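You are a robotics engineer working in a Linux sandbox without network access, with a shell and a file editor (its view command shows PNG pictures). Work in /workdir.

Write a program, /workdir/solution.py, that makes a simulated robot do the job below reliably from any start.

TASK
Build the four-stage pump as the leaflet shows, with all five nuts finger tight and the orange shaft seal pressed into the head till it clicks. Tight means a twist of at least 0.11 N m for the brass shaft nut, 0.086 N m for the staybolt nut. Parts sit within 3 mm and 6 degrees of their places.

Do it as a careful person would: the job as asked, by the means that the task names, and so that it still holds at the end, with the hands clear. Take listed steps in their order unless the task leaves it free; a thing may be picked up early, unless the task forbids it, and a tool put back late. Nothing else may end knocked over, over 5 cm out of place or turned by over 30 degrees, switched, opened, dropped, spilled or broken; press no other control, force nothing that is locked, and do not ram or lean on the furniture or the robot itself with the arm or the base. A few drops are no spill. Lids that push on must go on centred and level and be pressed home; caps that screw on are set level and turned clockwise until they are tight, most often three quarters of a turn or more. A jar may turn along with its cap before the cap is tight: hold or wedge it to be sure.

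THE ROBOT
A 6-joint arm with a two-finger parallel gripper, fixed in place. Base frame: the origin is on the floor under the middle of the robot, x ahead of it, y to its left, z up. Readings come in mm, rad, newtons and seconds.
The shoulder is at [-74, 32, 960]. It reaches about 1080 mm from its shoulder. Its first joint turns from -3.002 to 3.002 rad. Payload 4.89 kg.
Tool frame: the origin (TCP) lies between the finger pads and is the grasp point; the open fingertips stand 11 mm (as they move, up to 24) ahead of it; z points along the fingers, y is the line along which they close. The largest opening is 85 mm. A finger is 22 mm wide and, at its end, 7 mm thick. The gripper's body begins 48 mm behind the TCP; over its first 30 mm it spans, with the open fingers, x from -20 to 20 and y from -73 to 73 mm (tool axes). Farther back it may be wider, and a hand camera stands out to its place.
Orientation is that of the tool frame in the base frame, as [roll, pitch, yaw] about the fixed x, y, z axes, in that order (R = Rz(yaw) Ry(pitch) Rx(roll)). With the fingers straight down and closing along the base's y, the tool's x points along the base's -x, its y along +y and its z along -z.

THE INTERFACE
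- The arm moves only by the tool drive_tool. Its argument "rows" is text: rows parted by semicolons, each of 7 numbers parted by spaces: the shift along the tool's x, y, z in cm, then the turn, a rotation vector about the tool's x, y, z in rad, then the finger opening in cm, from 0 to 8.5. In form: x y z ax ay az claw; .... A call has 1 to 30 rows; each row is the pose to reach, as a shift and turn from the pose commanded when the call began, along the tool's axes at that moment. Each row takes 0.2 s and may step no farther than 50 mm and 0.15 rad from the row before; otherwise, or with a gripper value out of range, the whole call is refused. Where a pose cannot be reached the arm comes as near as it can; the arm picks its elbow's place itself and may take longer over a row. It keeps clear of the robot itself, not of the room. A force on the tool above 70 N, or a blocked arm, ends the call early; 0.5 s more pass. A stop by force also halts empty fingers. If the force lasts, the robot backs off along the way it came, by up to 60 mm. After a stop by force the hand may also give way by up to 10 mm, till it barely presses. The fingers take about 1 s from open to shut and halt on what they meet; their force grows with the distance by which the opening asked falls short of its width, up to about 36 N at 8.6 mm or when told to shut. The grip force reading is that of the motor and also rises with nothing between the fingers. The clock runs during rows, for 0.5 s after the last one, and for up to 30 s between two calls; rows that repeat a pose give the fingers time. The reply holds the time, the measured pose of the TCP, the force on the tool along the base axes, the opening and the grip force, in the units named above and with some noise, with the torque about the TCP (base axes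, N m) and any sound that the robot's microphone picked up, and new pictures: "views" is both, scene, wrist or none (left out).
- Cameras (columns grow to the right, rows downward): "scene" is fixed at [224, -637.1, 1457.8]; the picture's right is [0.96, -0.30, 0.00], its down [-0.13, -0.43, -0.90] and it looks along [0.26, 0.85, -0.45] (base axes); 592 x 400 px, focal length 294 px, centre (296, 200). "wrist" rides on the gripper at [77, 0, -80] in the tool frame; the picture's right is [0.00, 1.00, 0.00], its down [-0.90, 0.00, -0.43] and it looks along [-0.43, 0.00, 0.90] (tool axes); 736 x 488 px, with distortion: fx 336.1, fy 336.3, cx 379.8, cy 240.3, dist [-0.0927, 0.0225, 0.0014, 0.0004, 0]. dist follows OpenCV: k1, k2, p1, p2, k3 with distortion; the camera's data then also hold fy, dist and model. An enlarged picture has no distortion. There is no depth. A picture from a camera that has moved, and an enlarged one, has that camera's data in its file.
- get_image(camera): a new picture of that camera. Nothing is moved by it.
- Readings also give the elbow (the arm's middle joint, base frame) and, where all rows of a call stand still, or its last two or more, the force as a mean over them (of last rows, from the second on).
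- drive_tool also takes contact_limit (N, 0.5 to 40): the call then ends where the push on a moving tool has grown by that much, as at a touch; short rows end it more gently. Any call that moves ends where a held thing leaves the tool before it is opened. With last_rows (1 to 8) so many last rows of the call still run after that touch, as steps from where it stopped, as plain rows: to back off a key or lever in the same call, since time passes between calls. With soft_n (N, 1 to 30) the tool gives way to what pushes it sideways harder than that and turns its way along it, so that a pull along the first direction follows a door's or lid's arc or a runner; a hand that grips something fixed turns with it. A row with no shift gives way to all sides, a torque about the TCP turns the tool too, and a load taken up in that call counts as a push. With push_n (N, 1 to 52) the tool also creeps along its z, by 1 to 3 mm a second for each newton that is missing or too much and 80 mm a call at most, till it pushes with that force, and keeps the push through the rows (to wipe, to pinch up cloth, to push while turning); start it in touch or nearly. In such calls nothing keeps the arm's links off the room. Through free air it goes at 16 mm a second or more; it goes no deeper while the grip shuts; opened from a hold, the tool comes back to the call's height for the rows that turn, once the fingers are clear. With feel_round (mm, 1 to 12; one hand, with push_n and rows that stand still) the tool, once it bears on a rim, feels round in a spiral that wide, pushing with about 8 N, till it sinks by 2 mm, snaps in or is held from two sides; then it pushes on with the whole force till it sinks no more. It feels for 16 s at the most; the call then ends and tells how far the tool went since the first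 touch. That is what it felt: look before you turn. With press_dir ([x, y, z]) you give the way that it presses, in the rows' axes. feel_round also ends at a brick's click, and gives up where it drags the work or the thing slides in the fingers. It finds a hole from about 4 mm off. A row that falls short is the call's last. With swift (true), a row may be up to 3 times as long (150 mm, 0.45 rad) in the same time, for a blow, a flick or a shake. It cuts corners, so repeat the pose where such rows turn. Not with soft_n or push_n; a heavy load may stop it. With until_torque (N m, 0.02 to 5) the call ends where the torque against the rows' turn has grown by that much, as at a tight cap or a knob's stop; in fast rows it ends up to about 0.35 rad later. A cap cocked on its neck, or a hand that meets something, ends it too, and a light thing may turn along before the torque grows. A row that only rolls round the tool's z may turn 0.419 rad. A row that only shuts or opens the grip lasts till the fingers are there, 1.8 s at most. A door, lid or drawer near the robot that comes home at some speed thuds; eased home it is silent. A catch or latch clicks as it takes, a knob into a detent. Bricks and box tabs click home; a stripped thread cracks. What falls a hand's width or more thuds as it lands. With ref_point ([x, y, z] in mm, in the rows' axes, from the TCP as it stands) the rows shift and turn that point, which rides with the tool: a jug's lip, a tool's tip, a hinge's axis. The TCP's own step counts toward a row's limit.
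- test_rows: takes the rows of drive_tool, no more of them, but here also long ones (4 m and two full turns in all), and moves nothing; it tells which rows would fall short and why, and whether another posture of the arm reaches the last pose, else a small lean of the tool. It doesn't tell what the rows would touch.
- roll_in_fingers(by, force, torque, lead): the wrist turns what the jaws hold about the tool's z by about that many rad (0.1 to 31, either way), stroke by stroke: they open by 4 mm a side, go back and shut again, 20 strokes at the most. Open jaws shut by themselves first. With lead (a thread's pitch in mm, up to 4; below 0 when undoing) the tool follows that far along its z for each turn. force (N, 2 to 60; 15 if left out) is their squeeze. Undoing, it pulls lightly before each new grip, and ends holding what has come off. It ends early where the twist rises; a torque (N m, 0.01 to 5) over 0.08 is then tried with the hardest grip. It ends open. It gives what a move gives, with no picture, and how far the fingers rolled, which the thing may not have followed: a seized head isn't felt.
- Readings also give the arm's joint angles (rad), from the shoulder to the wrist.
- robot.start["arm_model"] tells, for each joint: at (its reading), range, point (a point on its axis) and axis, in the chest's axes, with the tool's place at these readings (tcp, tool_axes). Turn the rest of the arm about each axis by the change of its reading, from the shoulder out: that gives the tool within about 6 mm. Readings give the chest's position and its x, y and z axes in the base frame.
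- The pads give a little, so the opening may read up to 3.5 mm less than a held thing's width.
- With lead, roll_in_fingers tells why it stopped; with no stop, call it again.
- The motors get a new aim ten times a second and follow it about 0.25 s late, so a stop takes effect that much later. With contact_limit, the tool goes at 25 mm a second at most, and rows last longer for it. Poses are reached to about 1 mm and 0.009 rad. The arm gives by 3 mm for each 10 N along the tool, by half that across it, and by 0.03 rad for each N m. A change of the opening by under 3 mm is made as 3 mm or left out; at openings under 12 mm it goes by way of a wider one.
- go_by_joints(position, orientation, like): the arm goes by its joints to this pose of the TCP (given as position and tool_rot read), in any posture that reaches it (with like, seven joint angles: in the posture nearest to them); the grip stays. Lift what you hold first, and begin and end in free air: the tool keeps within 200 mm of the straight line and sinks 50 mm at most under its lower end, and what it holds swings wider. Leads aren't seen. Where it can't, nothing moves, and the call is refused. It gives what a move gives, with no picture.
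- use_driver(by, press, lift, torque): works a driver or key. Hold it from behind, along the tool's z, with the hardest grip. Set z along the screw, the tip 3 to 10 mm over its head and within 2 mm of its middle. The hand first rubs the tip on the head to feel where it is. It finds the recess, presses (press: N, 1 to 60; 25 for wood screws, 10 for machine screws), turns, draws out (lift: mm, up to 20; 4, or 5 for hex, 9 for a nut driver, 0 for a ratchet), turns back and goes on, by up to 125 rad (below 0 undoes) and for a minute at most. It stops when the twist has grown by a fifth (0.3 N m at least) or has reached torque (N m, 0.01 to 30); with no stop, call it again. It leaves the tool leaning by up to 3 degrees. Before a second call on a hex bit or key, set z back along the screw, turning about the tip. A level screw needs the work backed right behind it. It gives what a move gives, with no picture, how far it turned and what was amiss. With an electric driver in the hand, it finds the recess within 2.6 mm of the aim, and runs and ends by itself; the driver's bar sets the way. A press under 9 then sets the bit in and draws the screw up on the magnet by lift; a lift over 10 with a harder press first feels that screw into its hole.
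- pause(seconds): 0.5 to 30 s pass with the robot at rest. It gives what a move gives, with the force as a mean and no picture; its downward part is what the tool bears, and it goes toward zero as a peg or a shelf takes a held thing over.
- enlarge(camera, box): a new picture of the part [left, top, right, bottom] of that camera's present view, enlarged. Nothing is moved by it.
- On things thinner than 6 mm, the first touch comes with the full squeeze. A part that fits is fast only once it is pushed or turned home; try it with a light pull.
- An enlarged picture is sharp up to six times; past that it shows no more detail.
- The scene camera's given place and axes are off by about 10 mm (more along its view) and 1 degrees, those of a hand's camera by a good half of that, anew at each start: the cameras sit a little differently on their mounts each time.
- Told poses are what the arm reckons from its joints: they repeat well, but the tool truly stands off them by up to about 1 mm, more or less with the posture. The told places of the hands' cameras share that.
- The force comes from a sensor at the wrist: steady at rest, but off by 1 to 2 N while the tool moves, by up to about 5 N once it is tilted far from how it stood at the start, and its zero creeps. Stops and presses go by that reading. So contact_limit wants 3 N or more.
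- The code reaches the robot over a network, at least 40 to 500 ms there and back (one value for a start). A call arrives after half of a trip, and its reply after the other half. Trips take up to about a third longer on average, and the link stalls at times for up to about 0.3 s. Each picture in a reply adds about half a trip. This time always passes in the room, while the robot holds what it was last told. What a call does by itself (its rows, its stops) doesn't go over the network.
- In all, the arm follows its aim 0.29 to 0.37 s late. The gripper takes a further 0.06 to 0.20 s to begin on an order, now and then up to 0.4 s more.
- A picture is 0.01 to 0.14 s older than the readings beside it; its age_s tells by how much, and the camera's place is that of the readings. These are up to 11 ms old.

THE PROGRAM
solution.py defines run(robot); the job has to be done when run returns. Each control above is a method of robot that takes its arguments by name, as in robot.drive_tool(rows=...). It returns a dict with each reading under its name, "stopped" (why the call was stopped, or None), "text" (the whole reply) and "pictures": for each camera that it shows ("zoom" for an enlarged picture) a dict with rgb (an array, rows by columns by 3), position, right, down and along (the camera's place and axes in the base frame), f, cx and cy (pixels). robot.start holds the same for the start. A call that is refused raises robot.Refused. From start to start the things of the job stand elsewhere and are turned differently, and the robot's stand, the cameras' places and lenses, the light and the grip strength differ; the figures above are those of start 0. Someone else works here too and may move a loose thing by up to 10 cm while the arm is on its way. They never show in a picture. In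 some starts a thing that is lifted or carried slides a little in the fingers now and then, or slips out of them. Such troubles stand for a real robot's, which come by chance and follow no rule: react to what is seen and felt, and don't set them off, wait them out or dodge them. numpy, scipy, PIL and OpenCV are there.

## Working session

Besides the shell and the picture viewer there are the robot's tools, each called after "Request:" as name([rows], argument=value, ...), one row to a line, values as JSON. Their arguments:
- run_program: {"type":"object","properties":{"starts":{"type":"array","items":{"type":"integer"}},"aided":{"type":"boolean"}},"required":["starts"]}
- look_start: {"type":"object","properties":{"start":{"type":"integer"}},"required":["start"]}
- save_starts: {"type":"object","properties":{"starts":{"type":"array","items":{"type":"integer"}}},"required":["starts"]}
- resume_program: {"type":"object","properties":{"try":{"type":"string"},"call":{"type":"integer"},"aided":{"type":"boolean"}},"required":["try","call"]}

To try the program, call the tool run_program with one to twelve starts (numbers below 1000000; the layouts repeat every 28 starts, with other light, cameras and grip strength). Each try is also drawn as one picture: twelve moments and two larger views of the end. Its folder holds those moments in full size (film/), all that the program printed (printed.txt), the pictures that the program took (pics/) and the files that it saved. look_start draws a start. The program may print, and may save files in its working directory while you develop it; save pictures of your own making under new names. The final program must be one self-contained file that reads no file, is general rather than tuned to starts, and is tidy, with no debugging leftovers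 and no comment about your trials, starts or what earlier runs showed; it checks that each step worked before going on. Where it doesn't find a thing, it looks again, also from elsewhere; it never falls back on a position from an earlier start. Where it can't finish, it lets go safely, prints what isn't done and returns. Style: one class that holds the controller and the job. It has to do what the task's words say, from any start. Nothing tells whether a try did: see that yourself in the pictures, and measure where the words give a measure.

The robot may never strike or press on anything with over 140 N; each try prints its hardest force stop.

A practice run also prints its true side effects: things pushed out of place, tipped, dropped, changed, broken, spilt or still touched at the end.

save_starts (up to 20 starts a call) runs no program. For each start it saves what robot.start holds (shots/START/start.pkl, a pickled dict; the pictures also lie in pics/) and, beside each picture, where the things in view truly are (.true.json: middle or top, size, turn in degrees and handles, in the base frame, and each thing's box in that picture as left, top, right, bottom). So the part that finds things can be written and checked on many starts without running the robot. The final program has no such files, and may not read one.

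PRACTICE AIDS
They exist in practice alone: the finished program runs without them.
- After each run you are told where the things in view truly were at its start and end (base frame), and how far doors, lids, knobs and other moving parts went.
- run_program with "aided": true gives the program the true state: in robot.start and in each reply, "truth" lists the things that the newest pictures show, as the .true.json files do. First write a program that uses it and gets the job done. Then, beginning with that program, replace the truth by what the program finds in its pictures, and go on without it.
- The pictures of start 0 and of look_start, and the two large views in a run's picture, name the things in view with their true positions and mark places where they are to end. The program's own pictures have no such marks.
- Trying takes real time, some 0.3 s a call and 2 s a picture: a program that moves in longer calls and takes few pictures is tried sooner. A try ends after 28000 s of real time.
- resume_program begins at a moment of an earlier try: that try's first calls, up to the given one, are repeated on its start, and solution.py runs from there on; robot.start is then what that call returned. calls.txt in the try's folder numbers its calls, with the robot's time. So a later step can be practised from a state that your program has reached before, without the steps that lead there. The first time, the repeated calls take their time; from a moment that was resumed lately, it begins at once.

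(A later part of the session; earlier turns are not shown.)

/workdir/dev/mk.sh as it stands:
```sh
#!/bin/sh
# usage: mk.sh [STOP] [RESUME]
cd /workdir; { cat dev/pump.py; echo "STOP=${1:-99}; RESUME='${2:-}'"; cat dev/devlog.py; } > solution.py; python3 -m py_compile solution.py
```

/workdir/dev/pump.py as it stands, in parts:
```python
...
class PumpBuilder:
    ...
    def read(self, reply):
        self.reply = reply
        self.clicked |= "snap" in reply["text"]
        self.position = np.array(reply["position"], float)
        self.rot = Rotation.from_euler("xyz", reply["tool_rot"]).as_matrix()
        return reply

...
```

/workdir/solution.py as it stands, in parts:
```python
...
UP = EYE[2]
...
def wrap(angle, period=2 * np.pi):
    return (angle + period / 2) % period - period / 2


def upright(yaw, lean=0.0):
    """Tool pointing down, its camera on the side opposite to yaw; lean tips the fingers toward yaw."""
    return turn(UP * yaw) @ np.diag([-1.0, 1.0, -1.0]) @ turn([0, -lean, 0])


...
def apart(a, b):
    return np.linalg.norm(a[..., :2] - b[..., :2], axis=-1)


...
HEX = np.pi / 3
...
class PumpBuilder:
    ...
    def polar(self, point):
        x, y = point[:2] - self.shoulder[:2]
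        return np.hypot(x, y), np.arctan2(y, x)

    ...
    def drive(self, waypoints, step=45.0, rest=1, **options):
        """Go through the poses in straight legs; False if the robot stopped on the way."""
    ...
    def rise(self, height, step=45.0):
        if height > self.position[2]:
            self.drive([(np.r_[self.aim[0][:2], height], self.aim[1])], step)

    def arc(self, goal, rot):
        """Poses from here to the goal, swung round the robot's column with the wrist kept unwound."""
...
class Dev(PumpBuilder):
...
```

View /workdir/runs/043_start80/film.png

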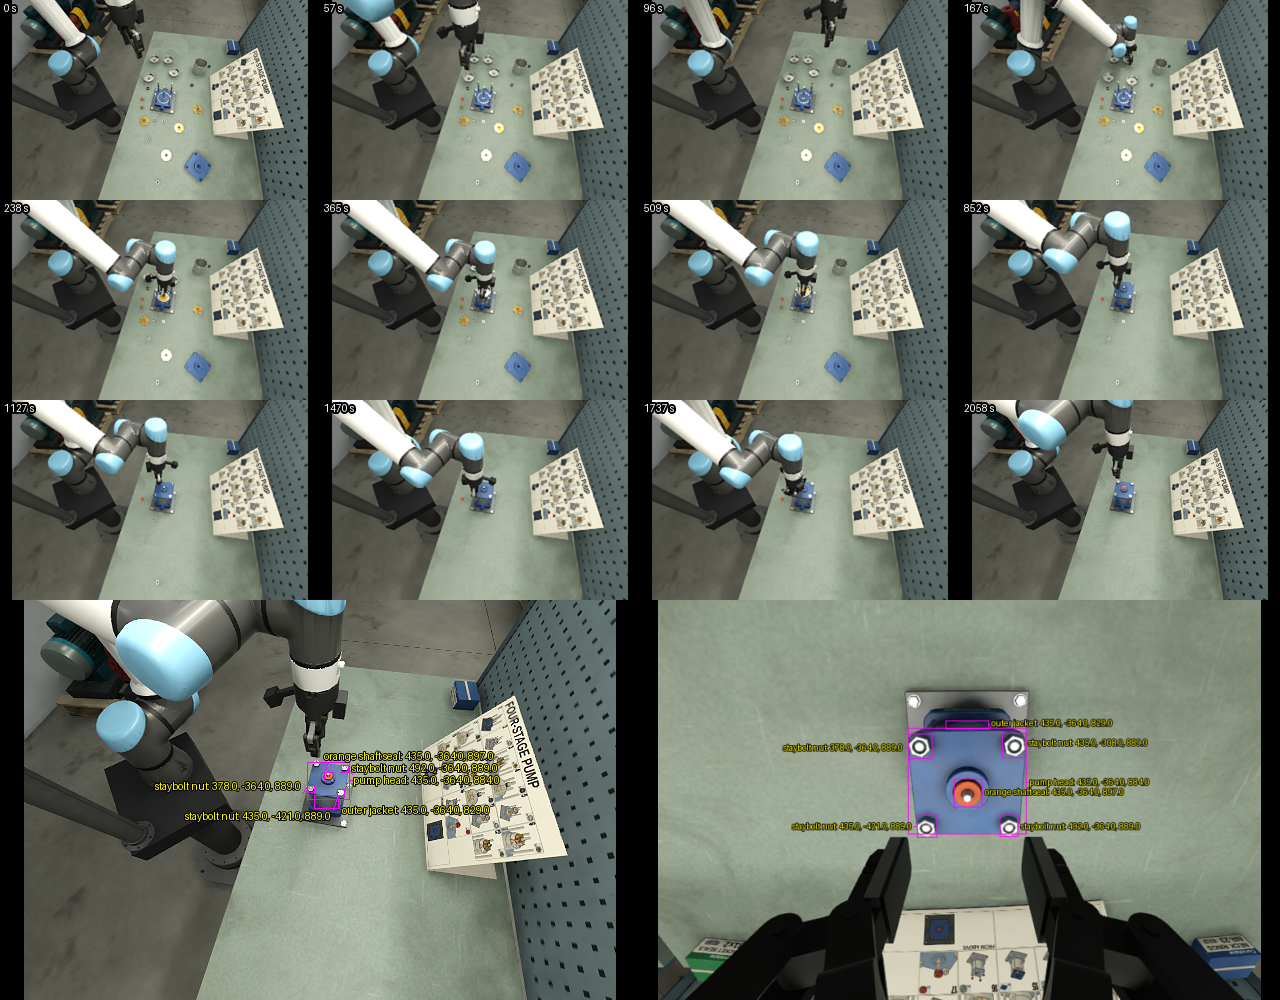

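View /workdir/start0/pics/000_scene.png

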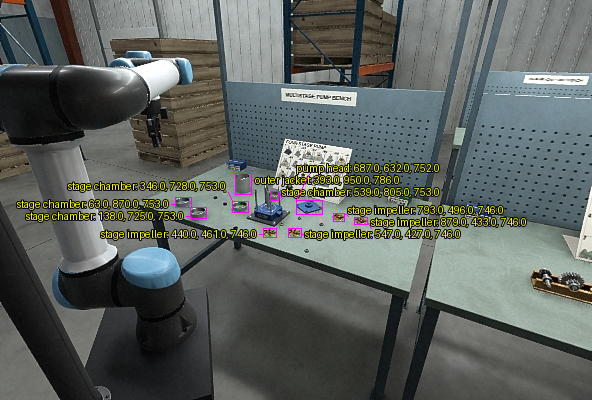

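```bash
cd /workdir && grep -B9 -A14 "SETBACK" runs/043_start71/log.txt | sed -e 's/stopped in row \([0-9]*\): the force on the tool changed.*/TOUCH/' -e "s/{'contact_limit': \([0-9]*\)}/cl\1/" -e 's/  */ /g' | cut -c1-190
```

```text
 162 313.5 fit find_on_pump chamber 0.83 [470.65 612.45 828.5 ] d [-0.07 0.38 0.78] turn [ 0.07 -0.22 0. ]
 162 313.5 ONPUMP [-0.32 0.22 0.78] yaw -15.1 []
 162 313.5 STEP 7 impeller
 163 313.5 PICK impeller [629.28 446.23 740.22] r 723 {'swing': 0.0, 'lean': 0.0, 'ahead': 0.0, 'direct': 1.0, 'cost': 0.98, 'opening': 72.7}
 164 313.5 drive [629.2 446.3 873.3] F [-0.5, -0.1, -0.5] w 73.2 
 165 318.2 fit sight impeller 0.90 [629.41 446.34 740.28] d [0.12 0.11 0.06] turn [0. 0. 0.04]
 166 318.2 drive cl6 [630.2 445.9 761.2] F [0.2, -0.3, -0.3] w 73.2 
 167 324.3 drive [630.3 446.4 764.4] F [-0.9, -1.2, 7.7] w 0.0 
 168 327.2 drive [629.9 446.4 763.9] F [-0.2, 0.1, -0.1] w 72.8 
 168 330.2 SETBACK the grip missed the impeller
 169 330.2 drive [629.7 446.2 875.4] F [-0.3, -0.3, 0.0] w 72.8 
 169 331.9 STEP 7 impeller
 169 331.9 SURVEY ['impeller'] 0.0
 170 331.9 drive [ 558.8 391.7 1100.5] F [0.0, -0.3, -0.8] w 85.2 
 176 335.1 fit identify impeller 0.91 [556.7 404.65 740.32] d [0.55 0.44 0.1 ] turn [ 0. 0. 52.73]
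 176 335.1 SURVEYED missing [] 12 base [470.72 612.07 740.22] 0.7840090274771808
 177 335.1 PICK impeller [556.7 404.65 740.22] r 641 {'swing': 0.0, 'lean': 0.0, 'ahead': 0.0, 'direct': 1.0, 'cost': 1.35, 'opening': 72.7}
 178 335.1 drive [556.9 404.8 872.2] F [-0.5, -0.3, -0.2] w 73.2 
 179 345.9 fit sight impeller 0.88 [556.35 404.76 740.28] d [-0.35 0.1 0.06] turn [ 0. 0. -0.05]
 180 345.9 drive cl6 [557.2 404.7 761.3] F [0.1, 0.1, 0.1] w 73.2 
 181 352.0 drive [556.7 404.2 761.5] F [0.2, -0.3, 0.0] w 56.8 
 182 354.1 drive [557.1 405. 781.4] F [-0.1, -0.1, -1.6] w 56.8 
 183 355.9 drive [470.2 611.5 947.5] F [0.1, -0.1, -1.3] w 56.8 
 184 359.8 fit inspect_load impeller 0.70 [470.34 610.91 925.54] d [ 0.52 -0.49 0.68] turn [ 0.06 -1.02 0.44]
--
 233 460.3 fit find_on_pump chamber 0.90 [470.95 612.91 850.67] d [0.23 0.83 0.94] turn [ 0.14 -0.07 0. ]
 233 460.3 ONPUMP [-0.43 0.75 0.94] yaw -15.1 []
 233 460.3 STEP 10 impeller
 236 460.3 PICK impeller [618.57 793.75 740.22] r 970 {'swing': 0.52, 'lean': 0.3, 'ahead': 6.0, 'direct': 0.0, 'cost': 63.96, 'opening': 72.7}
 237 460.3 drive [619.1 793.9 873.5] F [-0.5, 0.5, -0.4] w 73.2 
 238 466.5 fit sight impeller 0.89 [617.9 793.55 740.3 ] d [-0.68 -0.2 0.08] turn [ 0. 0. -0.08]
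 239 466.5 drive cl6 [617.7 793.9 763.2] F [-0.2, 0.5, -0.2] w 73.2 
 240 472.6 drive [618.6 794.5 768.5] F [0.6, 1.8, 6.1] w 48.0 
 241 475.2 drive [619. 794.5 768.1] F [0.1, 0.6, -0.3] w 72.8 
 241 478.3 SETBACK the grip missed the impeller
 242 478.3 drive [617.2 793.8 875.3] F [0.1, 0.8, -0.6] w 72.8 
 242 480.0 STEP 10 impeller
 242 480.0 SURVEY ['impeller'] 0.0
 243 480.0 drive [ 508.6 639.1 1100.2] F [0.0, 0.1, -0.3] w 84.8 
 249 484.1 fit identify impeller 0.86 [609.25 795.9 740.68] d [-0.32 -0.54 0.45] turn [ 0. 0. 17.45]
 249 484.1 SURVEYED missing [] 9 base [470.72 612.07 740.22] 0.7840090274771808
 251 484.1 PICK impeller [609.25 795.9 740.22] r 967 {'swing': 1.05, 'lean': 0.3, 'ahead': 6.0, 'direct': 0.0, 'cost': 54.88, 'opening': 72.7}
 252 484.1 drive [609.5 795.8 874.1] F [-0.1, 0.6, -0.7] w 72.8 
 253 495.6 fit sight impeller 0.89 [608.37 795.45 740.3 ] d [-0.88 -0.45 0.07] turn [0. 0. 0.38]
 254 495.6 drive cl6 [608. 795.7 764.3] F [0.3, 0.7, -0.6] w 72.8 
 255 501.8 drive [608. 795.6 764.5] F [0.3, 1.1, 2.0] w 56.8 
 256 503.9 drive [608.1 795.8 784.8] F [0.3, 0.9, -1.2] w 56.8 
 256 505.6 SET DOWN
 258 505.6 drive [365.3 774.2 799. ] F [0.1, 0.8, -1.3] w 56.8 
```

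```bash
cd /workdir && cp dev/pump.py solution.py && python3 -m py_compile solution.py && (python3 -m pyflakes solution.py 2>&1 | head -5); grep -nE "open\(|pickle|truth|import |#|print\(" solution.py; python3 - <<'E'
import ast,re
src=open('/workdir/solution.py').read(); t=ast.parse(src)
names=[n.name for n in ast.walk(t) if isinstance(n,ast.FunctionDef)]+[x.id for n in t.body if isinstance(n,ast.Assign) for tg in n.targets for x in ast.walk(tg) if isinstance(x,ast.Name)]
print('unused:',[n for n in names if len(re.findall(r'\b%s\b'%n,src))<2]); print(max(map(len,src.split('\n'))),len(src.split('\n')))
E
```

```text
python3.13: No module named pyflakes
6:from itertools import product
7:from types import SimpleNamespace as Record
9:import cv2
10:import numpy as np
11:from scipy.ndimage import maximum_filter, maximum_filter1d
12:from scipy.optimize import least_squares
13:from scipy.spatial.transform import Rotation
116:IMPELLER_DRAG = 0.03  # the shaft nut turns the impellers clockwise within their play
118:PROOF_TWISTS = 0.22, 0.16, 0.16, 0.16, 0.15, 0.14, 0.13  # by round; a weak grip is pried open by the higher ones
353:    # Moving
490:    # Seeing
635:    # Picking up and setting down
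779:    # Assembling
976:        print(f"Trying again: {setback}")
994:            print(f"The hand could not get clear: {further}.")
995:        print(f"Stopped: {trouble}. Not done: {', '.join(name for name, _ in self.steps)}.")
1009:            print("The pump is built.")
unused: ['__init__']
134 1016
```

Request:
run_program(starts=[84,85,86,87,88,89,90,91,92,93,94,95])

```text
start 84: the program ran to its end; ended at 2004 s after 773 calls; force stops 0; side effects: none; picture: runs/044_start84/film.png
truly, at the start (base frame, mm): stage chamber middle [346.0, 728.0, 753.0], turned 143.0 degrees; stage impeller middle [879.0, 433.0, 746.0], turned -80.0 degrees; spacer sleeve middle [275.0, 799.0, 745.0], turned 145.0 degrees; stage chamber middle [539.0, 805.0, 753.0], turned 57.0 degrees; stage impeller middle [793.0, 496.0, 746.0], turned -73.0 degrees; spacer sleeve middle [299.0, 537.0, 745.0], turned 77.0 degrees; stage chamber middle [138.0, 725.0, 753.0], turned 52.0 degrees; stage impeller middle [440.0, 461.0, 746.0], turned 36.0 degrees; spacer sleeve middle [231.0, 891.0, 745.0], turned 140.0 degrees; stage chamber middle [63.0, 870.0, 753.0], turned -169.0 degrees; stage impeller middle [547.0, 427.0, 746.0], turned -161.0 degrees; outer jacket middle [393.0, 950.0, 786.0], turned 44.0 degrees; pump head middle [687.0, 632.0, 752.0], turned 104.0 degrees; brass shaft nut middle [287.0, 958.0, 745.0], turned 174.0 degrees; orange shaft seal middle [484.0, 736.0, 745.0], turned 68.0 degrees; staybolt nut middle [606.0, 539.0, 745.0], turned -163.0 degrees
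truly, at the end (base frame, mm): outer jacket middle [470.0, 612.0, 829.0], turned 28.0 degrees; pump head middle [470.0, 612.0, 884.0], turned 135.0 degrees; orange shaft seal middle [470.0, 612.0, 897.0], turned 72.0 degrees; staybolt nut middle [470.0, 668.0, 889.0], turned -6.0 degrees; staybolt nut middle [470.0, 555.0, 889.0], turned 56.0 degrees; staybolt nut middle [414.0, 612.0, 889.0], turned -63.0 degrees; staybolt nut middle [527.0, 612.0, 889.0], turned 53.0 degrees
The pump is built.

start 85: the program ran to its end; ended at 1967 s after 703 calls; force stops 0; side effects: none; picture: runs/044_start85/film.png
truly, at the start (base frame, mm): stage chamber middle [550.0, 703.0, 753.0], turned -172.0 degrees; stage impeller middle [813.0, 534.0, 746.0], turned -38.0 degrees; stage chamber middle [281.0, 872.0, 753.0], turned 178.0 degrees; stage impeller middle [827.0, 341.0, 746.0], turned -147.0 degrees; stage chamber middle [250.0, 695.0, 753.0], turned -151.0 degrees; stage impeller middle [464.0, 333.0, 746.0], turned -144.0 degrees; stage chamber middle [121.0, 956.0, 753.0], turned -43.0 degrees; stage impeller middle [654.0, 371.0, 746.0], turned 104.0 degrees; outer jacket middle [446.0, 820.0, 786.0], turned 53.0 degrees; pump head middle [656.0, 602.0, 752.0], turned 30.0 degrees; orange shaft seal middle [542.0, 406.0, 745.0], turned 140.0 degrees; staybolt nut middle [576.0, 344.0, 745.0], turned -21.0 degrees; staybolt nut middle [624.0, 454.0, 745.0], turned 129.0 degrees; staybolt nut middle [747.0, 417.0, 745.0], turned 116.0 degrees; staybolt nut middle [622.0, 209.0, 745.0], turned -25.0 degrees
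truly, at the end (base frame, mm): outer jacket middle [435.0, 577.0, 829.0], turned 31.0 degrees; pump head middle [435.0, 577.0, 884.0], turned 45.0 degrees; orange shaft seal middle [435.0, 577.0, 897.0], turned 157.0 degrees; staybolt nut middle [378.0, 576.0, 889.0], turned 118.0 degrees; staybolt nut middle [435.0, 633.0, 889.0], turned -64.0 degrees; staybolt nut middle [435.0, 520.0, 889.0], turned -63.0 degrees; staybolt nut middle [491.0, 576.0, 889.0], turned 112.0 degrees
The pump is built.

start 86: the program ran to its end; ended at 2167 s after 732 calls; force stops 0; side effects: none; picture: runs/044_start86/film.png
truly, at the start (base frame, mm): stage chamber middle [111.0, 777.0, 753.0], turned -36.0 degrees; stage impeller middle [733.0, 141.0, 746.0], turned -37.0 degrees; spacer sleeve middle [385.0, 759.0, 745.0], turned -119.0 degrees; stage chamber middle [354.0, 857.0, 753.0], turned -7.0 degrees; stage impeller middle [347.0, 660.0, 746.0], turned 17.0 degrees; spacer sleeve middle [185.0, 668.0, 745.0], turned -166.0 degrees; stage chamber middle [332.0, 489.0, 753.0], turned -61.0 degrees; stage impeller middle [670.0, 518.0, 746.0], turned -125.0 degrees; spacer sleeve middle [180.0, 739.0, 745.0], turned -102.0 degrees; stage chamber middle [248.0, 605.0, 753.0], turned -172.0 degrees; stage impeller middle [553.0, 299.0, 746.0], turned -154.0 degrees; outer jacket middle [217.0, 935.0, 786.0], turned 109.0 degrees; pump head middle [857.0, 481.0, 752.0], turned 116.0 degrees; brass shaft nut middle [271.0, 733.0, 745.0], turned 42.0 degrees; orange shaft seal middle [617.0, 472.0, 745.0], turned -40.0 degrees; staybolt nut middle [672.0, 359.0, 745.0], turned -51.0 degrees
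truly, at the end (base frame, mm): outer jacket middle [470.0, 541.0, 829.0], turned 78.0 degrees; pump head middle [471.0, 541.0, 884.0], turned 135.0 degrees; orange shaft seal middle [471.0, 541.0, 897.0], turned -20.0 degrees; staybolt nut middle [414.0, 541.0, 889.0], turned 120.0 degrees; staybolt nut middle [527.0, 541.0, 889.0], turned -131.0 degrees; staybolt nut middle [470.0, 484.0, 889.0], turned 59.0 degrees; staybolt nut middle [470.0, 598.0, 889.0], turned 54.0 degrees; leaflet middle [723.0, 803.0, 873.0], turned -38.0 degrees
The pump is built.

start 87: the program ran to its end; ended at 2174 s after 779 calls; force stops 0; side effects: none; picture: runs/044_start87/film.png
truly, at the start (base frame, mm): stage chamber middle [325.0, 556.0, 753.0], turned 135.0 degrees; stage impeller middle [568.0, 231.0, 746.0], turned -133.0 degrees; spacer sleeve middle [538.0, 620.0, 745.0], turned 128.0 degrees; stage chamber middle [297.0, 715.0, 753.0], turned 149.0 degrees; stage impeller middle [678.0, 166.0, 746.0], turned 67.0 degrees; stage chamber middle [198.0, 569.0, 753.0], turned 135.0 degrees; stage impeller middle [593.0, 321.0, 746.0], turned -62.0 degrees; spacer sleeve middle [588.0, 632.0, 745.0], turned 155.0 degrees; stage chamber middle [97.0, 677.0, 753.0], turned 43.0 degrees; stage impeller middle [937.0, 355.0, 746.0], turned -41.0 degrees; outer jacket middle [409.0, 809.0, 786.0], turned 157.0 degrees; pump head middle [725.0, 448.0, 752.0], turned -55.0 degrees; brass shaft nut middle [323.0, 452.0, 745.0], turned 138.0 degrees; orange shaft seal middle [513.0, 375.0, 745.0], turned 120.0 degrees; staybolt nut middle [817.0, 265.0, 745.0], turned 60.0 degrees; staybolt nut middle [667.0, 345.0, 745.0], turned -98.0 degrees
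truly, at the end (base frame, mm): outer jacket middle [470.0, 471.0, 829.0], turned 143.0 degrees; pump head middle [471.0, 470.0, 884.0], turned -45.0 degrees; orange shaft seal middle [471.0, 470.0, 897.0], turned 47.0 degrees; staybolt nut middle [470.0, 527.0, 889.0], turned -127.0 degrees; staybolt nut middle [527.0, 470.0, 889.0], turned 50.0 degrees; staybolt nut middle [413.0, 470.0, 889.0], turned -123.0 degrees; staybolt nut middle [470.0, 414.0, 889.0], turned 179.0 degrees
The pump is built.

start 88: the program ran to its end; ended at 1995 s after 713 calls; force stops 0; side effects: none; picture: runs/044_start88/film.png
truly, at the start (base frame, mm): stage chamber middle [613.0, 449.0, 753.0], turned 80.0 degrees; stage impeller middle [744.0, 209.0, 746.0], turned -91.0 degrees; spacer sleeve middle [495.0, 412.0, 745.0], turned -122.0 degrees; stage chamber middle [240.0, 560.0, 753.0], turned 44.0 degrees; stage impeller middle [454.0, 342.0, 746.0], turned -31.0 degrees; spacer sleeve middle [322.0, 503.0, 745.0], turned -136.0 degrees; stage chamber middle [116.0, 762.0, 753.0], turned -119.0 degrees; stage impeller middle [538.0, 264.0, 746.0], turned -179.0 degrees; spacer sleeve middle [529.0, 757.0, 745.0], turned -165.0 degrees; stage chamber middle [264.0, 737.0, 753.0], turned 12.0 degrees; stage impeller middle [362.0, 440.0, 746.0], turned -8.0 degrees; outer jacket middle [346.0, 629.0, 786.0], turned -104.0 degrees; pump head middle [645.0, 622.0, 752.0], turned 150.0 degrees; brass shaft nut middle [377.0, 814.0, 745.0], turned 149.0 degrees; orange shaft seal middle [769.0, 502.0, 745.0], turned -48.0 degrees; staybolt nut middle [757.0, 432.0, 745.0], turned 4.0 degrees
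truly, at the end (base frame, mm): outer jacket middle [470.0, 541.0, 829.0], turned -120.0 degrees; pump head middle [471.0, 541.0, 884.0], turned 135.0 degrees; orange shaft seal middle [471.0, 541.0, 897.0], turned -32.0 degrees; staybolt nut middle [470.0, 598.0, 889.0], turned 171.0 degrees; staybolt nut middle [527.0, 541.0, 889.0], turned 170.0 degrees; staybolt nut middle [414.0, 541.0, 889.0], turned -122.0 degrees; staybolt nut middle [470.0, 484.0, 889.0], turned -1.0 degrees
The pump is built.

start 89: the program ran to its end; ended at 1993 s after 738 calls; force stops 0; side effects: none; picture: runs/044_start89/film.png
truly, at the start (base frame, mm): stage chamber middle [383.0, 485.0, 753.0], turned 89.0 degrees; stage impeller middle [495.0, 366.0, 746.0], turned 52.0 degrees; stage chamber middle [523.0, 815.0, 753.0], turned -133.0 degrees; stage impeller middle [998.0, 247.0, 746.0], turned 53.0 degrees; stage chamber middle [476.0, 662.0, 753.0], turned 134.0 degrees; stage impeller middle [903.0, 340.0, 746.0], turned -130.0 degrees; stage chamber middle [662.0, 653.0, 753.0], turned -167.0 degrees; stage impeller middle [692.0, 456.0, 746.0], turned 133.0 degrees; outer jacket middle [343.0, 852.0, 786.0], turned -103.0 degrees; pump head middle [832.0, 477.0, 752.0], turned 64.0 degrees; brass shaft nut middle [468.0, 869.0, 745.0], turned -19.0 degrees; orange shaft seal middle [862.0, 180.0, 745.0], turned -88.0 degrees; staybolt nut middle [864.0, 247.0, 745.0], turned -165.0 degrees; staybolt nut middle [713.0, 560.0, 745.0], turned 152.0 degrees; staybolt nut middle [729.0, 298.0, 745.0], turned 71.0 degrees; staybolt nut middle [632.0, 336.0, 745.0], turned -139.0 degrees
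truly, at the end (base frame, mm): outer jacket middle [576.0, 506.0, 829.0], turned -126.0 degrees; pump head middle [577.0, 506.0, 884.0], turned 45.0 degrees; orange shaft seal middle [577.0, 506.0, 897.0], turned -42.0 degrees; staybolt nut middle [576.0, 562.0, 889.0], turned -6.0 degrees; staybolt nut middle [576.0, 449.0, 889.0], turned -1.0 degrees; staybolt nut middle [520.0, 506.0, 889.0], turned -122.0 degrees; staybolt nut middle [633.0, 506.0, 889.0], turned -8.0 degrees
The pump is built.

start 90: the program ran to its end; ended at 2040 s after 745 calls; force stops 0; side effects: none; picture: runs/044_start90/film.png
truly, at the start (base frame, mm): stage chamber middle [76.0, 770.0, 753.0], turned -117.0 degrees; stage impeller middle [668.0, 236.0, 746.0], turned 157.0 degrees; spacer sleeve middle [184.0, 780.0, 745.0], turned 65.0 degrees; stage chamber middle [396.0, 942.0, 753.0], turned -3.0 degrees; stage impeller middle [343.0, 447.0, 746.0], turned 103.0 degrees; spacer sleeve middle [526.0, 648.0, 745.0], turned 121.0 degrees; stage chamber middle [329.0, 827.0, 753.0], turned -49.0 degrees; stage impeller middle [783.0, 371.0, 746.0], turned 22.0 degrees; spacer sleeve middle [410.0, 748.0, 745.0], turned 145.0 degrees; stage chamber middle [253.0, 652.0, 753.0], turned -108.0 degrees; stage impeller middle [537.0, 360.0, 746.0], turned 8.0 degrees; outer jacket middle [99.0, 911.0, 786.0], turned 43.0 degrees; pump head middle [840.0, 253.0, 752.0], turned -62.0 degrees; brass shaft nut middle [295.0, 560.0, 745.0], turned -173.0 degrees; orange shaft seal middle [473.0, 701.0, 745.0], turned -47.0 degrees; staybolt nut middle [558.0, 758.0, 745.0], turned 162.0 degrees
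truly, at the end (base frame, mm): outer jacket middle [435.0, 576.0, 829.0], turned -11.0 degrees; pump head middle [435.0, 577.0, 884.0], turned -45.0 degrees; orange shaft seal middle [435.0, 577.0, 897.0], turned -32.0 degrees; staybolt nut middle [435.0, 520.0, 889.0], turned -62.0 degrees; staybolt nut middle [491.0, 576.0, 889.0], turned -127.0 degrees; staybolt nut middle [378.0, 576.0, 889.0], turned 177.0 degrees; staybolt nut middle [435.0, 633.0, 889.0], turned 54.0 degrees
Trying again: the grip missed the sleeve
The pump is built.

start 91: the program ran to its end; ended at 1980 s after 785 calls; force stops 0; side effects: none; picture: runs/044_start91/film.png
truly, at the start (base frame, mm): stage chamber middle [618.0, -370.0, 753.0], turned 173.0 degrees; stage impeller middle [279.0, -326.0, 746.0], turned 159.0 degrees; spacer sleeve middle [303.0, -494.0, 745.0], turned 157.0 degrees; stage chamber middle [548.0, -112.0, 753.0], turned -109.0 degrees; stage impeller middle [387.0, -551.0, 746.0], turned -43.0 degrees; spacer sleeve middle [279.0, -120.0, 745.0], turned 2.0 degrees; stage chamber middle [502.0, -241.0, 753.0], turned 13.0 degrees; stage impeller middle [296.0, -231.0, 746.0], turned 151.0 degrees; spacer sleeve middle [533.0, -328.0, 745.0], turned -99.0 degrees; stage chamber middle [370.0, -118.0, 753.0], turned -72.0 degrees; stage impeller middle [487.0, -696.0, 746.0], turned -16.0 degrees; outer jacket middle [475.0, 10.0, 786.0], turned 173.0 degrees; pump head middle [553.0, -543.0, 752.0], turned 52.0 degrees; brass shaft nut middle [610.0, 54.0, 745.0], turned -88.0 degrees; orange shaft seal middle [256.0, -486.0, 745.0], turned -177.0 degrees; staybolt nut middle [524.0, -796.0, 745.0], turned 35.0 degrees
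truly, at the end (base frame, mm): outer jacket middle [415.0, -400.0, 829.0], turned -173.0 degrees; pump head middle [415.0, -400.0, 884.0], turned 90.0 degrees; orange shaft seal middle [415.0, -400.0, 897.0], turned -97.0 degrees; staybolt nut middle [375.0, -440.0, 889.0], turned -109.0 degrees; staybolt nut middle [455.0, -360.0, 889.0], turned -110.0 degrees; staybolt nut middle [455.0, -440.0, 889.0], turned 126.0 degrees; staybolt nut middle [375.0, -360.0, 889.0], turned -169.0 degrees
Trying again: the head caught on its way down
The pump is built.

start 92: the program ran to its end; ended at 2045 s after 833 calls; force stops 0; side effects: none; picture: runs/044_start92/film.png
truly, at the start (base frame, mm): stage chamber middle [415.0, 724.0, 753.0], turned -130.0 degrees; stage impeller middle [640.0, 651.0, 746.0], turned 67.0 degrees; spacer sleeve middle [193.0, 732.0, 745.0], turned 123.0 degrees; stage chamber middle [503.0, 793.0, 753.0], turned 76.0 degrees; stage impeller middle [624.0, 230.0, 746.0], turned 63.0 degrees; spacer sleeve middle [484.0, 362.0, 745.0], turned 82.0 degrees; stage chamber middle [354.0, 465.0, 753.0], turned -85.0 degrees; stage impeller middle [671.0, 311.0, 746.0], turned 143.0 degrees; spacer sleeve middle [195.0, 798.0, 745.0], turned -86.0 degrees; stage chamber middle [148.0, 659.0, 753.0], turned -9.0 degrees; stage impeller middle [557.0, 383.0, 746.0], turned -149.0 degrees; outer jacket middle [351.0, 981.0, 786.0], turned -23.0 degrees; pump head middle [692.0, 523.0, 752.0], turned -31.0 degrees; brass shaft nut middle [271.0, 597.0, 745.0], turned -143.0 degrees; orange shaft seal middle [399.0, 359.0, 745.0], turned -166.0 degrees; staybolt nut middle [590.0, 585.0, 745.0], turned -175.0 degrees
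truly, at the end (base frame, mm): outer jacket middle [470.0, 541.0, 829.0], turned -58.0 degrees; pump head middle [471.0, 541.0, 884.0], turned -45.0 degrees; orange shaft seal middle [471.0, 541.0, 897.0], turned -153.0 degrees; staybolt nut middle [414.0, 541.0, 889.0], turned -63.0 degrees; staybolt nut middle [470.0, 598.0, 889.0], turned -127.0 degrees; staybolt nut middle [527.0, 541.0, 889.0], turned -9.0 degrees; staybolt nut middle [470.0, 484.0, 889.0], turned 119.0 degrees
The pump is built.

start 93: the program ran to its end; ended at 2036 s after 741 calls; force stops 0; side effects: none; picture: runs/044_start93/film.png
truly, at the start (base frame, mm): stage chamber middle [415.0, 789.0, 753.0], turned -169.0 degrees; stage impeller middle [536.0, 426.0, 746.0], turned 46.0 degrees; spacer sleeve middle [547.0, 760.0, 745.0], turned -87.0 degrees; stage chamber middle [290.0, 866.0, 753.0], turned 100.0 degrees; stage impeller middle [357.0, 336.0, 746.0], turned 62.0 degrees; spacer sleeve middle [525.0, 575.0, 745.0], turned -51.0 degrees; stage chamber middle [220.0, 546.0, 753.0], turned -134.0 degrees; stage impeller middle [736.0, 229.0, 746.0], turned -168.0 degrees; spacer sleeve middle [238.0, 668.0, 745.0], turned 135.0 degrees; stage chamber middle [187.0, 764.0, 753.0], turned -106.0 degrees; stage impeller middle [510.0, 252.0, 746.0], turned 42.0 degrees; outer jacket middle [181.0, 937.0, 786.0], turned 45.0 degrees; pump head middle [603.0, 526.0, 752.0], turned -55.0 degrees; brass shaft nut middle [296.0, 426.0, 745.0], turned -89.0 degrees; orange shaft seal middle [532.0, 668.0, 745.0], turned 29.0 degrees; staybolt nut middle [345.0, 412.0, 745.0], turned -55.0 degrees
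truly, at the end (base frame, mm): outer jacket middle [399.0, 541.0, 829.0], turned -74.0 degrees; pump head middle [400.0, 541.0, 884.0], turned -45.0 degrees; orange shaft seal middle [400.0, 541.0, 897.0], turned 24.0 degrees; staybolt nut middle [456.0, 541.0, 889.0], turned 51.0 degrees; staybolt nut middle [343.0, 541.0, 889.0], turned 177.0 degrees; staybolt nut middle [400.0, 484.0, 889.0], turned -120.0 degrees; staybolt nut middle [400.0, 598.0, 889.0], turned -67.0 degrees
The pump is built.

start 94: the program ran to its end; ended at 2104 s after 757 calls; force stops 0; side effects: none; picture: runs/044_start94/film.png
truly, at the start (base frame, mm): stage chamber middle [386.0, 949.0, 753.0], turned 75.0 degrees; stage impeller middle [607.0, 303.0, 746.0], turned 34.0 degrees; spacer sleeve middle [316.0, 517.0, 745.0], turned 6.0 degrees; stage chamber middle [211.0, 604.0, 753.0], turned 31.0 degrees; stage impeller middle [625.0, 401.0, 746.0], turned -131.0 degrees; spacer sleeve middle [539.0, 733.0, 745.0], turned -177.0 degrees; stage chamber middle [415.0, 379.0, 753.0], turned -82.0 degrees; stage impeller middle [754.0, 258.0, 746.0], turned -97.0 degrees; spacer sleeve middle [423.0, 808.0, 745.0], turned 41.0 degrees; stage chamber middle [374.0, 704.0, 753.0], turned 165.0 degrees; stage impeller middle [584.0, 623.0, 746.0], turned -28.0 degrees; outer jacket middle [182.0, 785.0, 786.0], turned -63.0 degrees; pump head middle [749.0, 505.0, 752.0], turned -35.0 degrees; brass shaft nut middle [352.0, 552.0, 745.0], turned 75.0 degrees; orange shaft seal middle [932.0, 355.0, 745.0], turned -31.0 degrees; staybolt nut middle [874.0, 418.0, 745.0], turned -155.0 degrees
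truly, at the end (base frame, mm): outer jacket middle [505.0, 506.0, 829.0], turned -89.0 degrees; pump head middle [506.0, 506.0, 884.0], turned -46.0 degrees; orange shaft seal middle [506.0, 506.0, 897.0], turned 13.0 degrees; staybolt nut middle [506.0, 449.0, 889.0], turned 59.0 degrees; staybolt nut middle [506.0, 562.0, 889.0], turned -7.0 degrees; staybolt nut middle [562.0, 506.0, 889.0], turned -72.0 degrees; staybolt nut middle [449.0, 506.0, 889.0], turned 60.0 degrees
The pump is built.

start 95: the program ran to its end; ended at 2083 s after 761 calls; force stops 0; side effects: none; picture: runs/044_start95/film.png
truly, at the start (base frame, mm): stage chamber middle [312.0, 678.0, 753.0], turned -158.0 degrees; stage impeller middle [493.0, 737.0, 746.0], turned 14.0 degrees; spacer sleeve middle [576.0, 405.0, 745.0], turned -100.0 degrees; stage chamber middle [329.0, 843.0, 753.0], turned -29.0 degrees; stage impeller middle [779.0, 398.0, 746.0], turned -126.0 degrees; spacer sleeve middle [134.0, 769.0, 745.0], turned -43.0 degrees; stage chamber middle [230.0, 758.0, 753.0], turned -147.0 degrees; stage impeller middle [581.0, 294.0, 746.0], turned 122.0 degrees; stage chamber middle [99.0, 661.0, 753.0], turned -72.0 degrees; stage impeller middle [299.0, 471.0, 746.0], turned 151.0 degrees; outer jacket middle [243.0, 969.0, 786.0], turned 19.0 degrees; pump head middle [670.0, 486.0, 752.0], turned 24.0 degrees; brass shaft nut middle [137.0, 833.0, 745.0], turned 145.0 degrees; orange shaft seal middle [768.0, 531.0, 745.0], turned 163.0 degrees; staybolt nut middle [530.0, 666.0, 745.0], turned 86.0 degrees; staybolt nut middle [602.0, 653.0, 745.0], turned -24.0 degrees
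truly, at the end (base frame, mm): outer jacket middle [435.0, 576.0, 829.0], turned -23.0 degrees; pump head middle [435.0, 577.0, 884.0], turned 45.0 degrees; orange shaft seal middle [435.0, 577.0, 897.0], turned 177.0 degrees; staybolt nut middle [435.0, 633.0, 889.0], turned -67.0 degrees; staybolt nut middle [435.0, 520.0, 889.0], turned 121.0 degrees; staybolt nut middle [491.0, 576.0, 889.0], turned 172.0 degrees; staybolt nut middle [378.0, 576.0, 889.0], turned -61.0 degrees
Trying again: the staybolt nut slipped out of the fingers
The pump is built.
```

View /workdir/runs/044_start91/film.png

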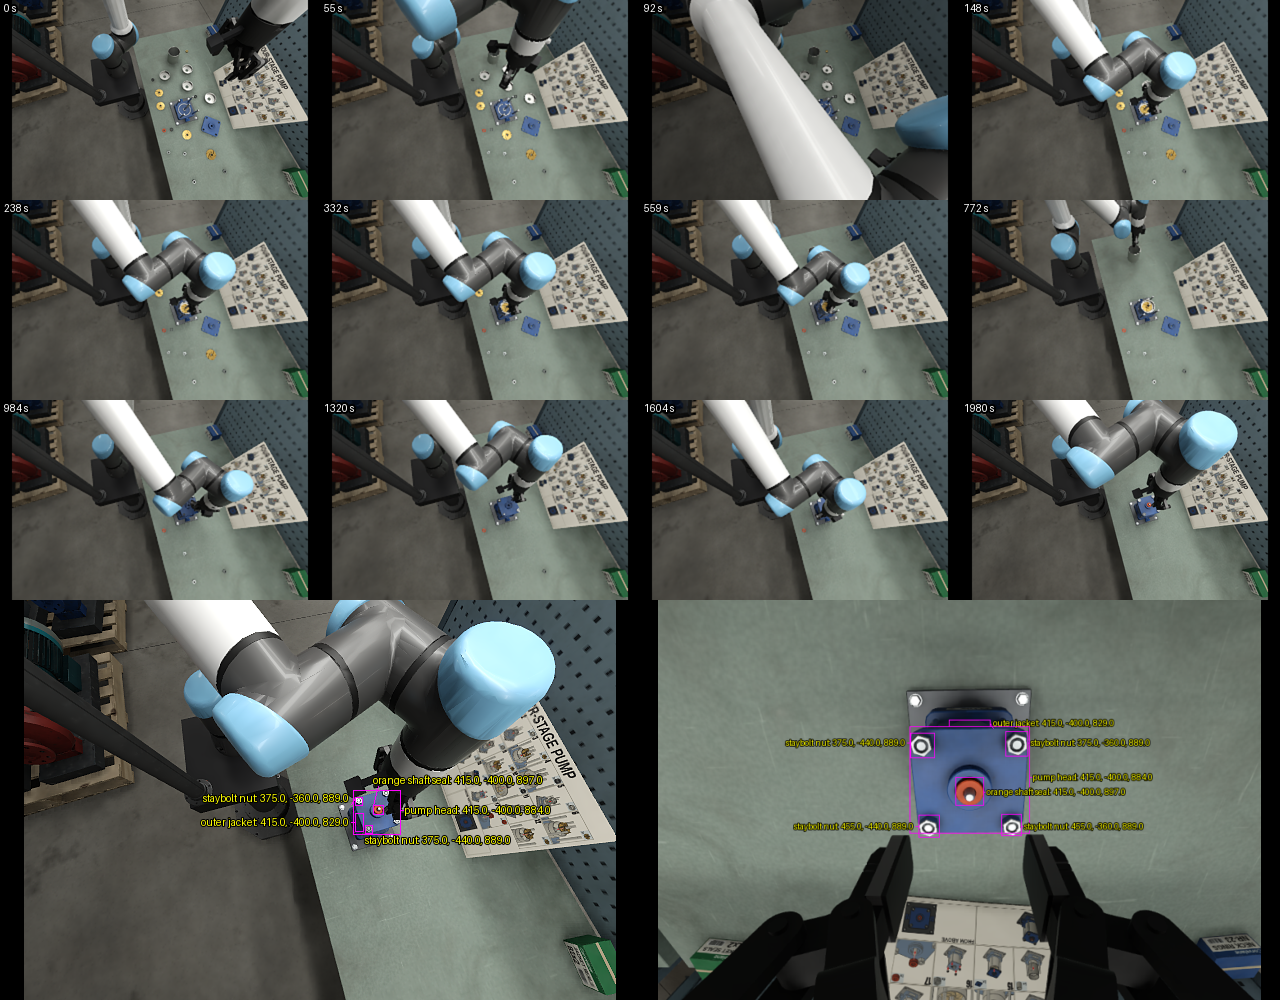

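```bash
cd /workdir; ls runs/044_start91/pics | wc -l; ls runs/044_start91/pics | sed -n '1,6p'; grep -n "roll_in" runs/044_start91/calls.txt | head -12; cat runs/044_start9[015]/printed.txt; cmp solution.py runs/044_start91/solution.py && echo same
```

```text
258
000_scene.json
000_scene.png
000_wrist.json
000_wrist.png
002_zoom.json
002_zoom.png
297:297 494.1 s roll_in_fingers
300:300 559.3 s roll_in_fingers
301:301 621.1 s roll_in_fingers
302:302 644.3 s roll_in_fingers
312:312 674.7 s roll_in_fingers
319:319 695.6 s roll_in_fingers
423:423 861.2 s roll_in_fingers
425:425 923.5 s roll_in_fingers
426:426 983.5 s roll_in_fingers
441:441 1021.1 s roll_in_fingers
443:443 1084.9 s roll_in_fingers
444:444 1146.2 s roll_in_fingers
Trying again: the grip missed the sleeve
The pump is built.
Trying again: the head caught on its way down
The pump is built.
Trying again: the staybolt nut slipped out of the fingers
The pump is built.
same
```

```bash
cd /workdir && cp solution.py dev/final_044.py && cat > dev/exp.py <<'E'

_inst=Dev.install
def _install(s,name,seat):
    if name=='jacket':
        seen={}
        for swing,lean in ((0,0),(0,-0.45),(1.2,0.3),(-1.2,0.3)):
            rot=upright(s.polar(s.base)[1]+swing,lean); s.rise(s.base[2]+260); s.opening=85.; s.drive(s.arc(s.base+150*UP-110*rot[:,2],rot))
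            T=s.robot.get_image(camera='wrist')['truth']; T=T.get('things',[]) if isinstance(T,dict) else T
            for t in T:
                if apart(np.array(t['centre']),s.base)<12: seen[(t['centre'][2],t['name'].split()[-1][:3])]=(round(float(apart(np.array(t['centre']),s.base))),t['tilt'],round(float(np.degrees(wrap(np.radians(t['yaw'])-s.yaw,HEX)))) if 'imp' in t['name'] else '')
        print(' '.join('%d%s%s'%(k[0],k[1],v) for k,v in sorted(seen.items()))); raise LookupError('checked')
    _inst(s,name,seat)
Dev.install=_install
E
sh dev/mk.sh && cat dev/exp.py >> solution.py && python3 -m py_compile solution.py
```

```text
(no output)
```

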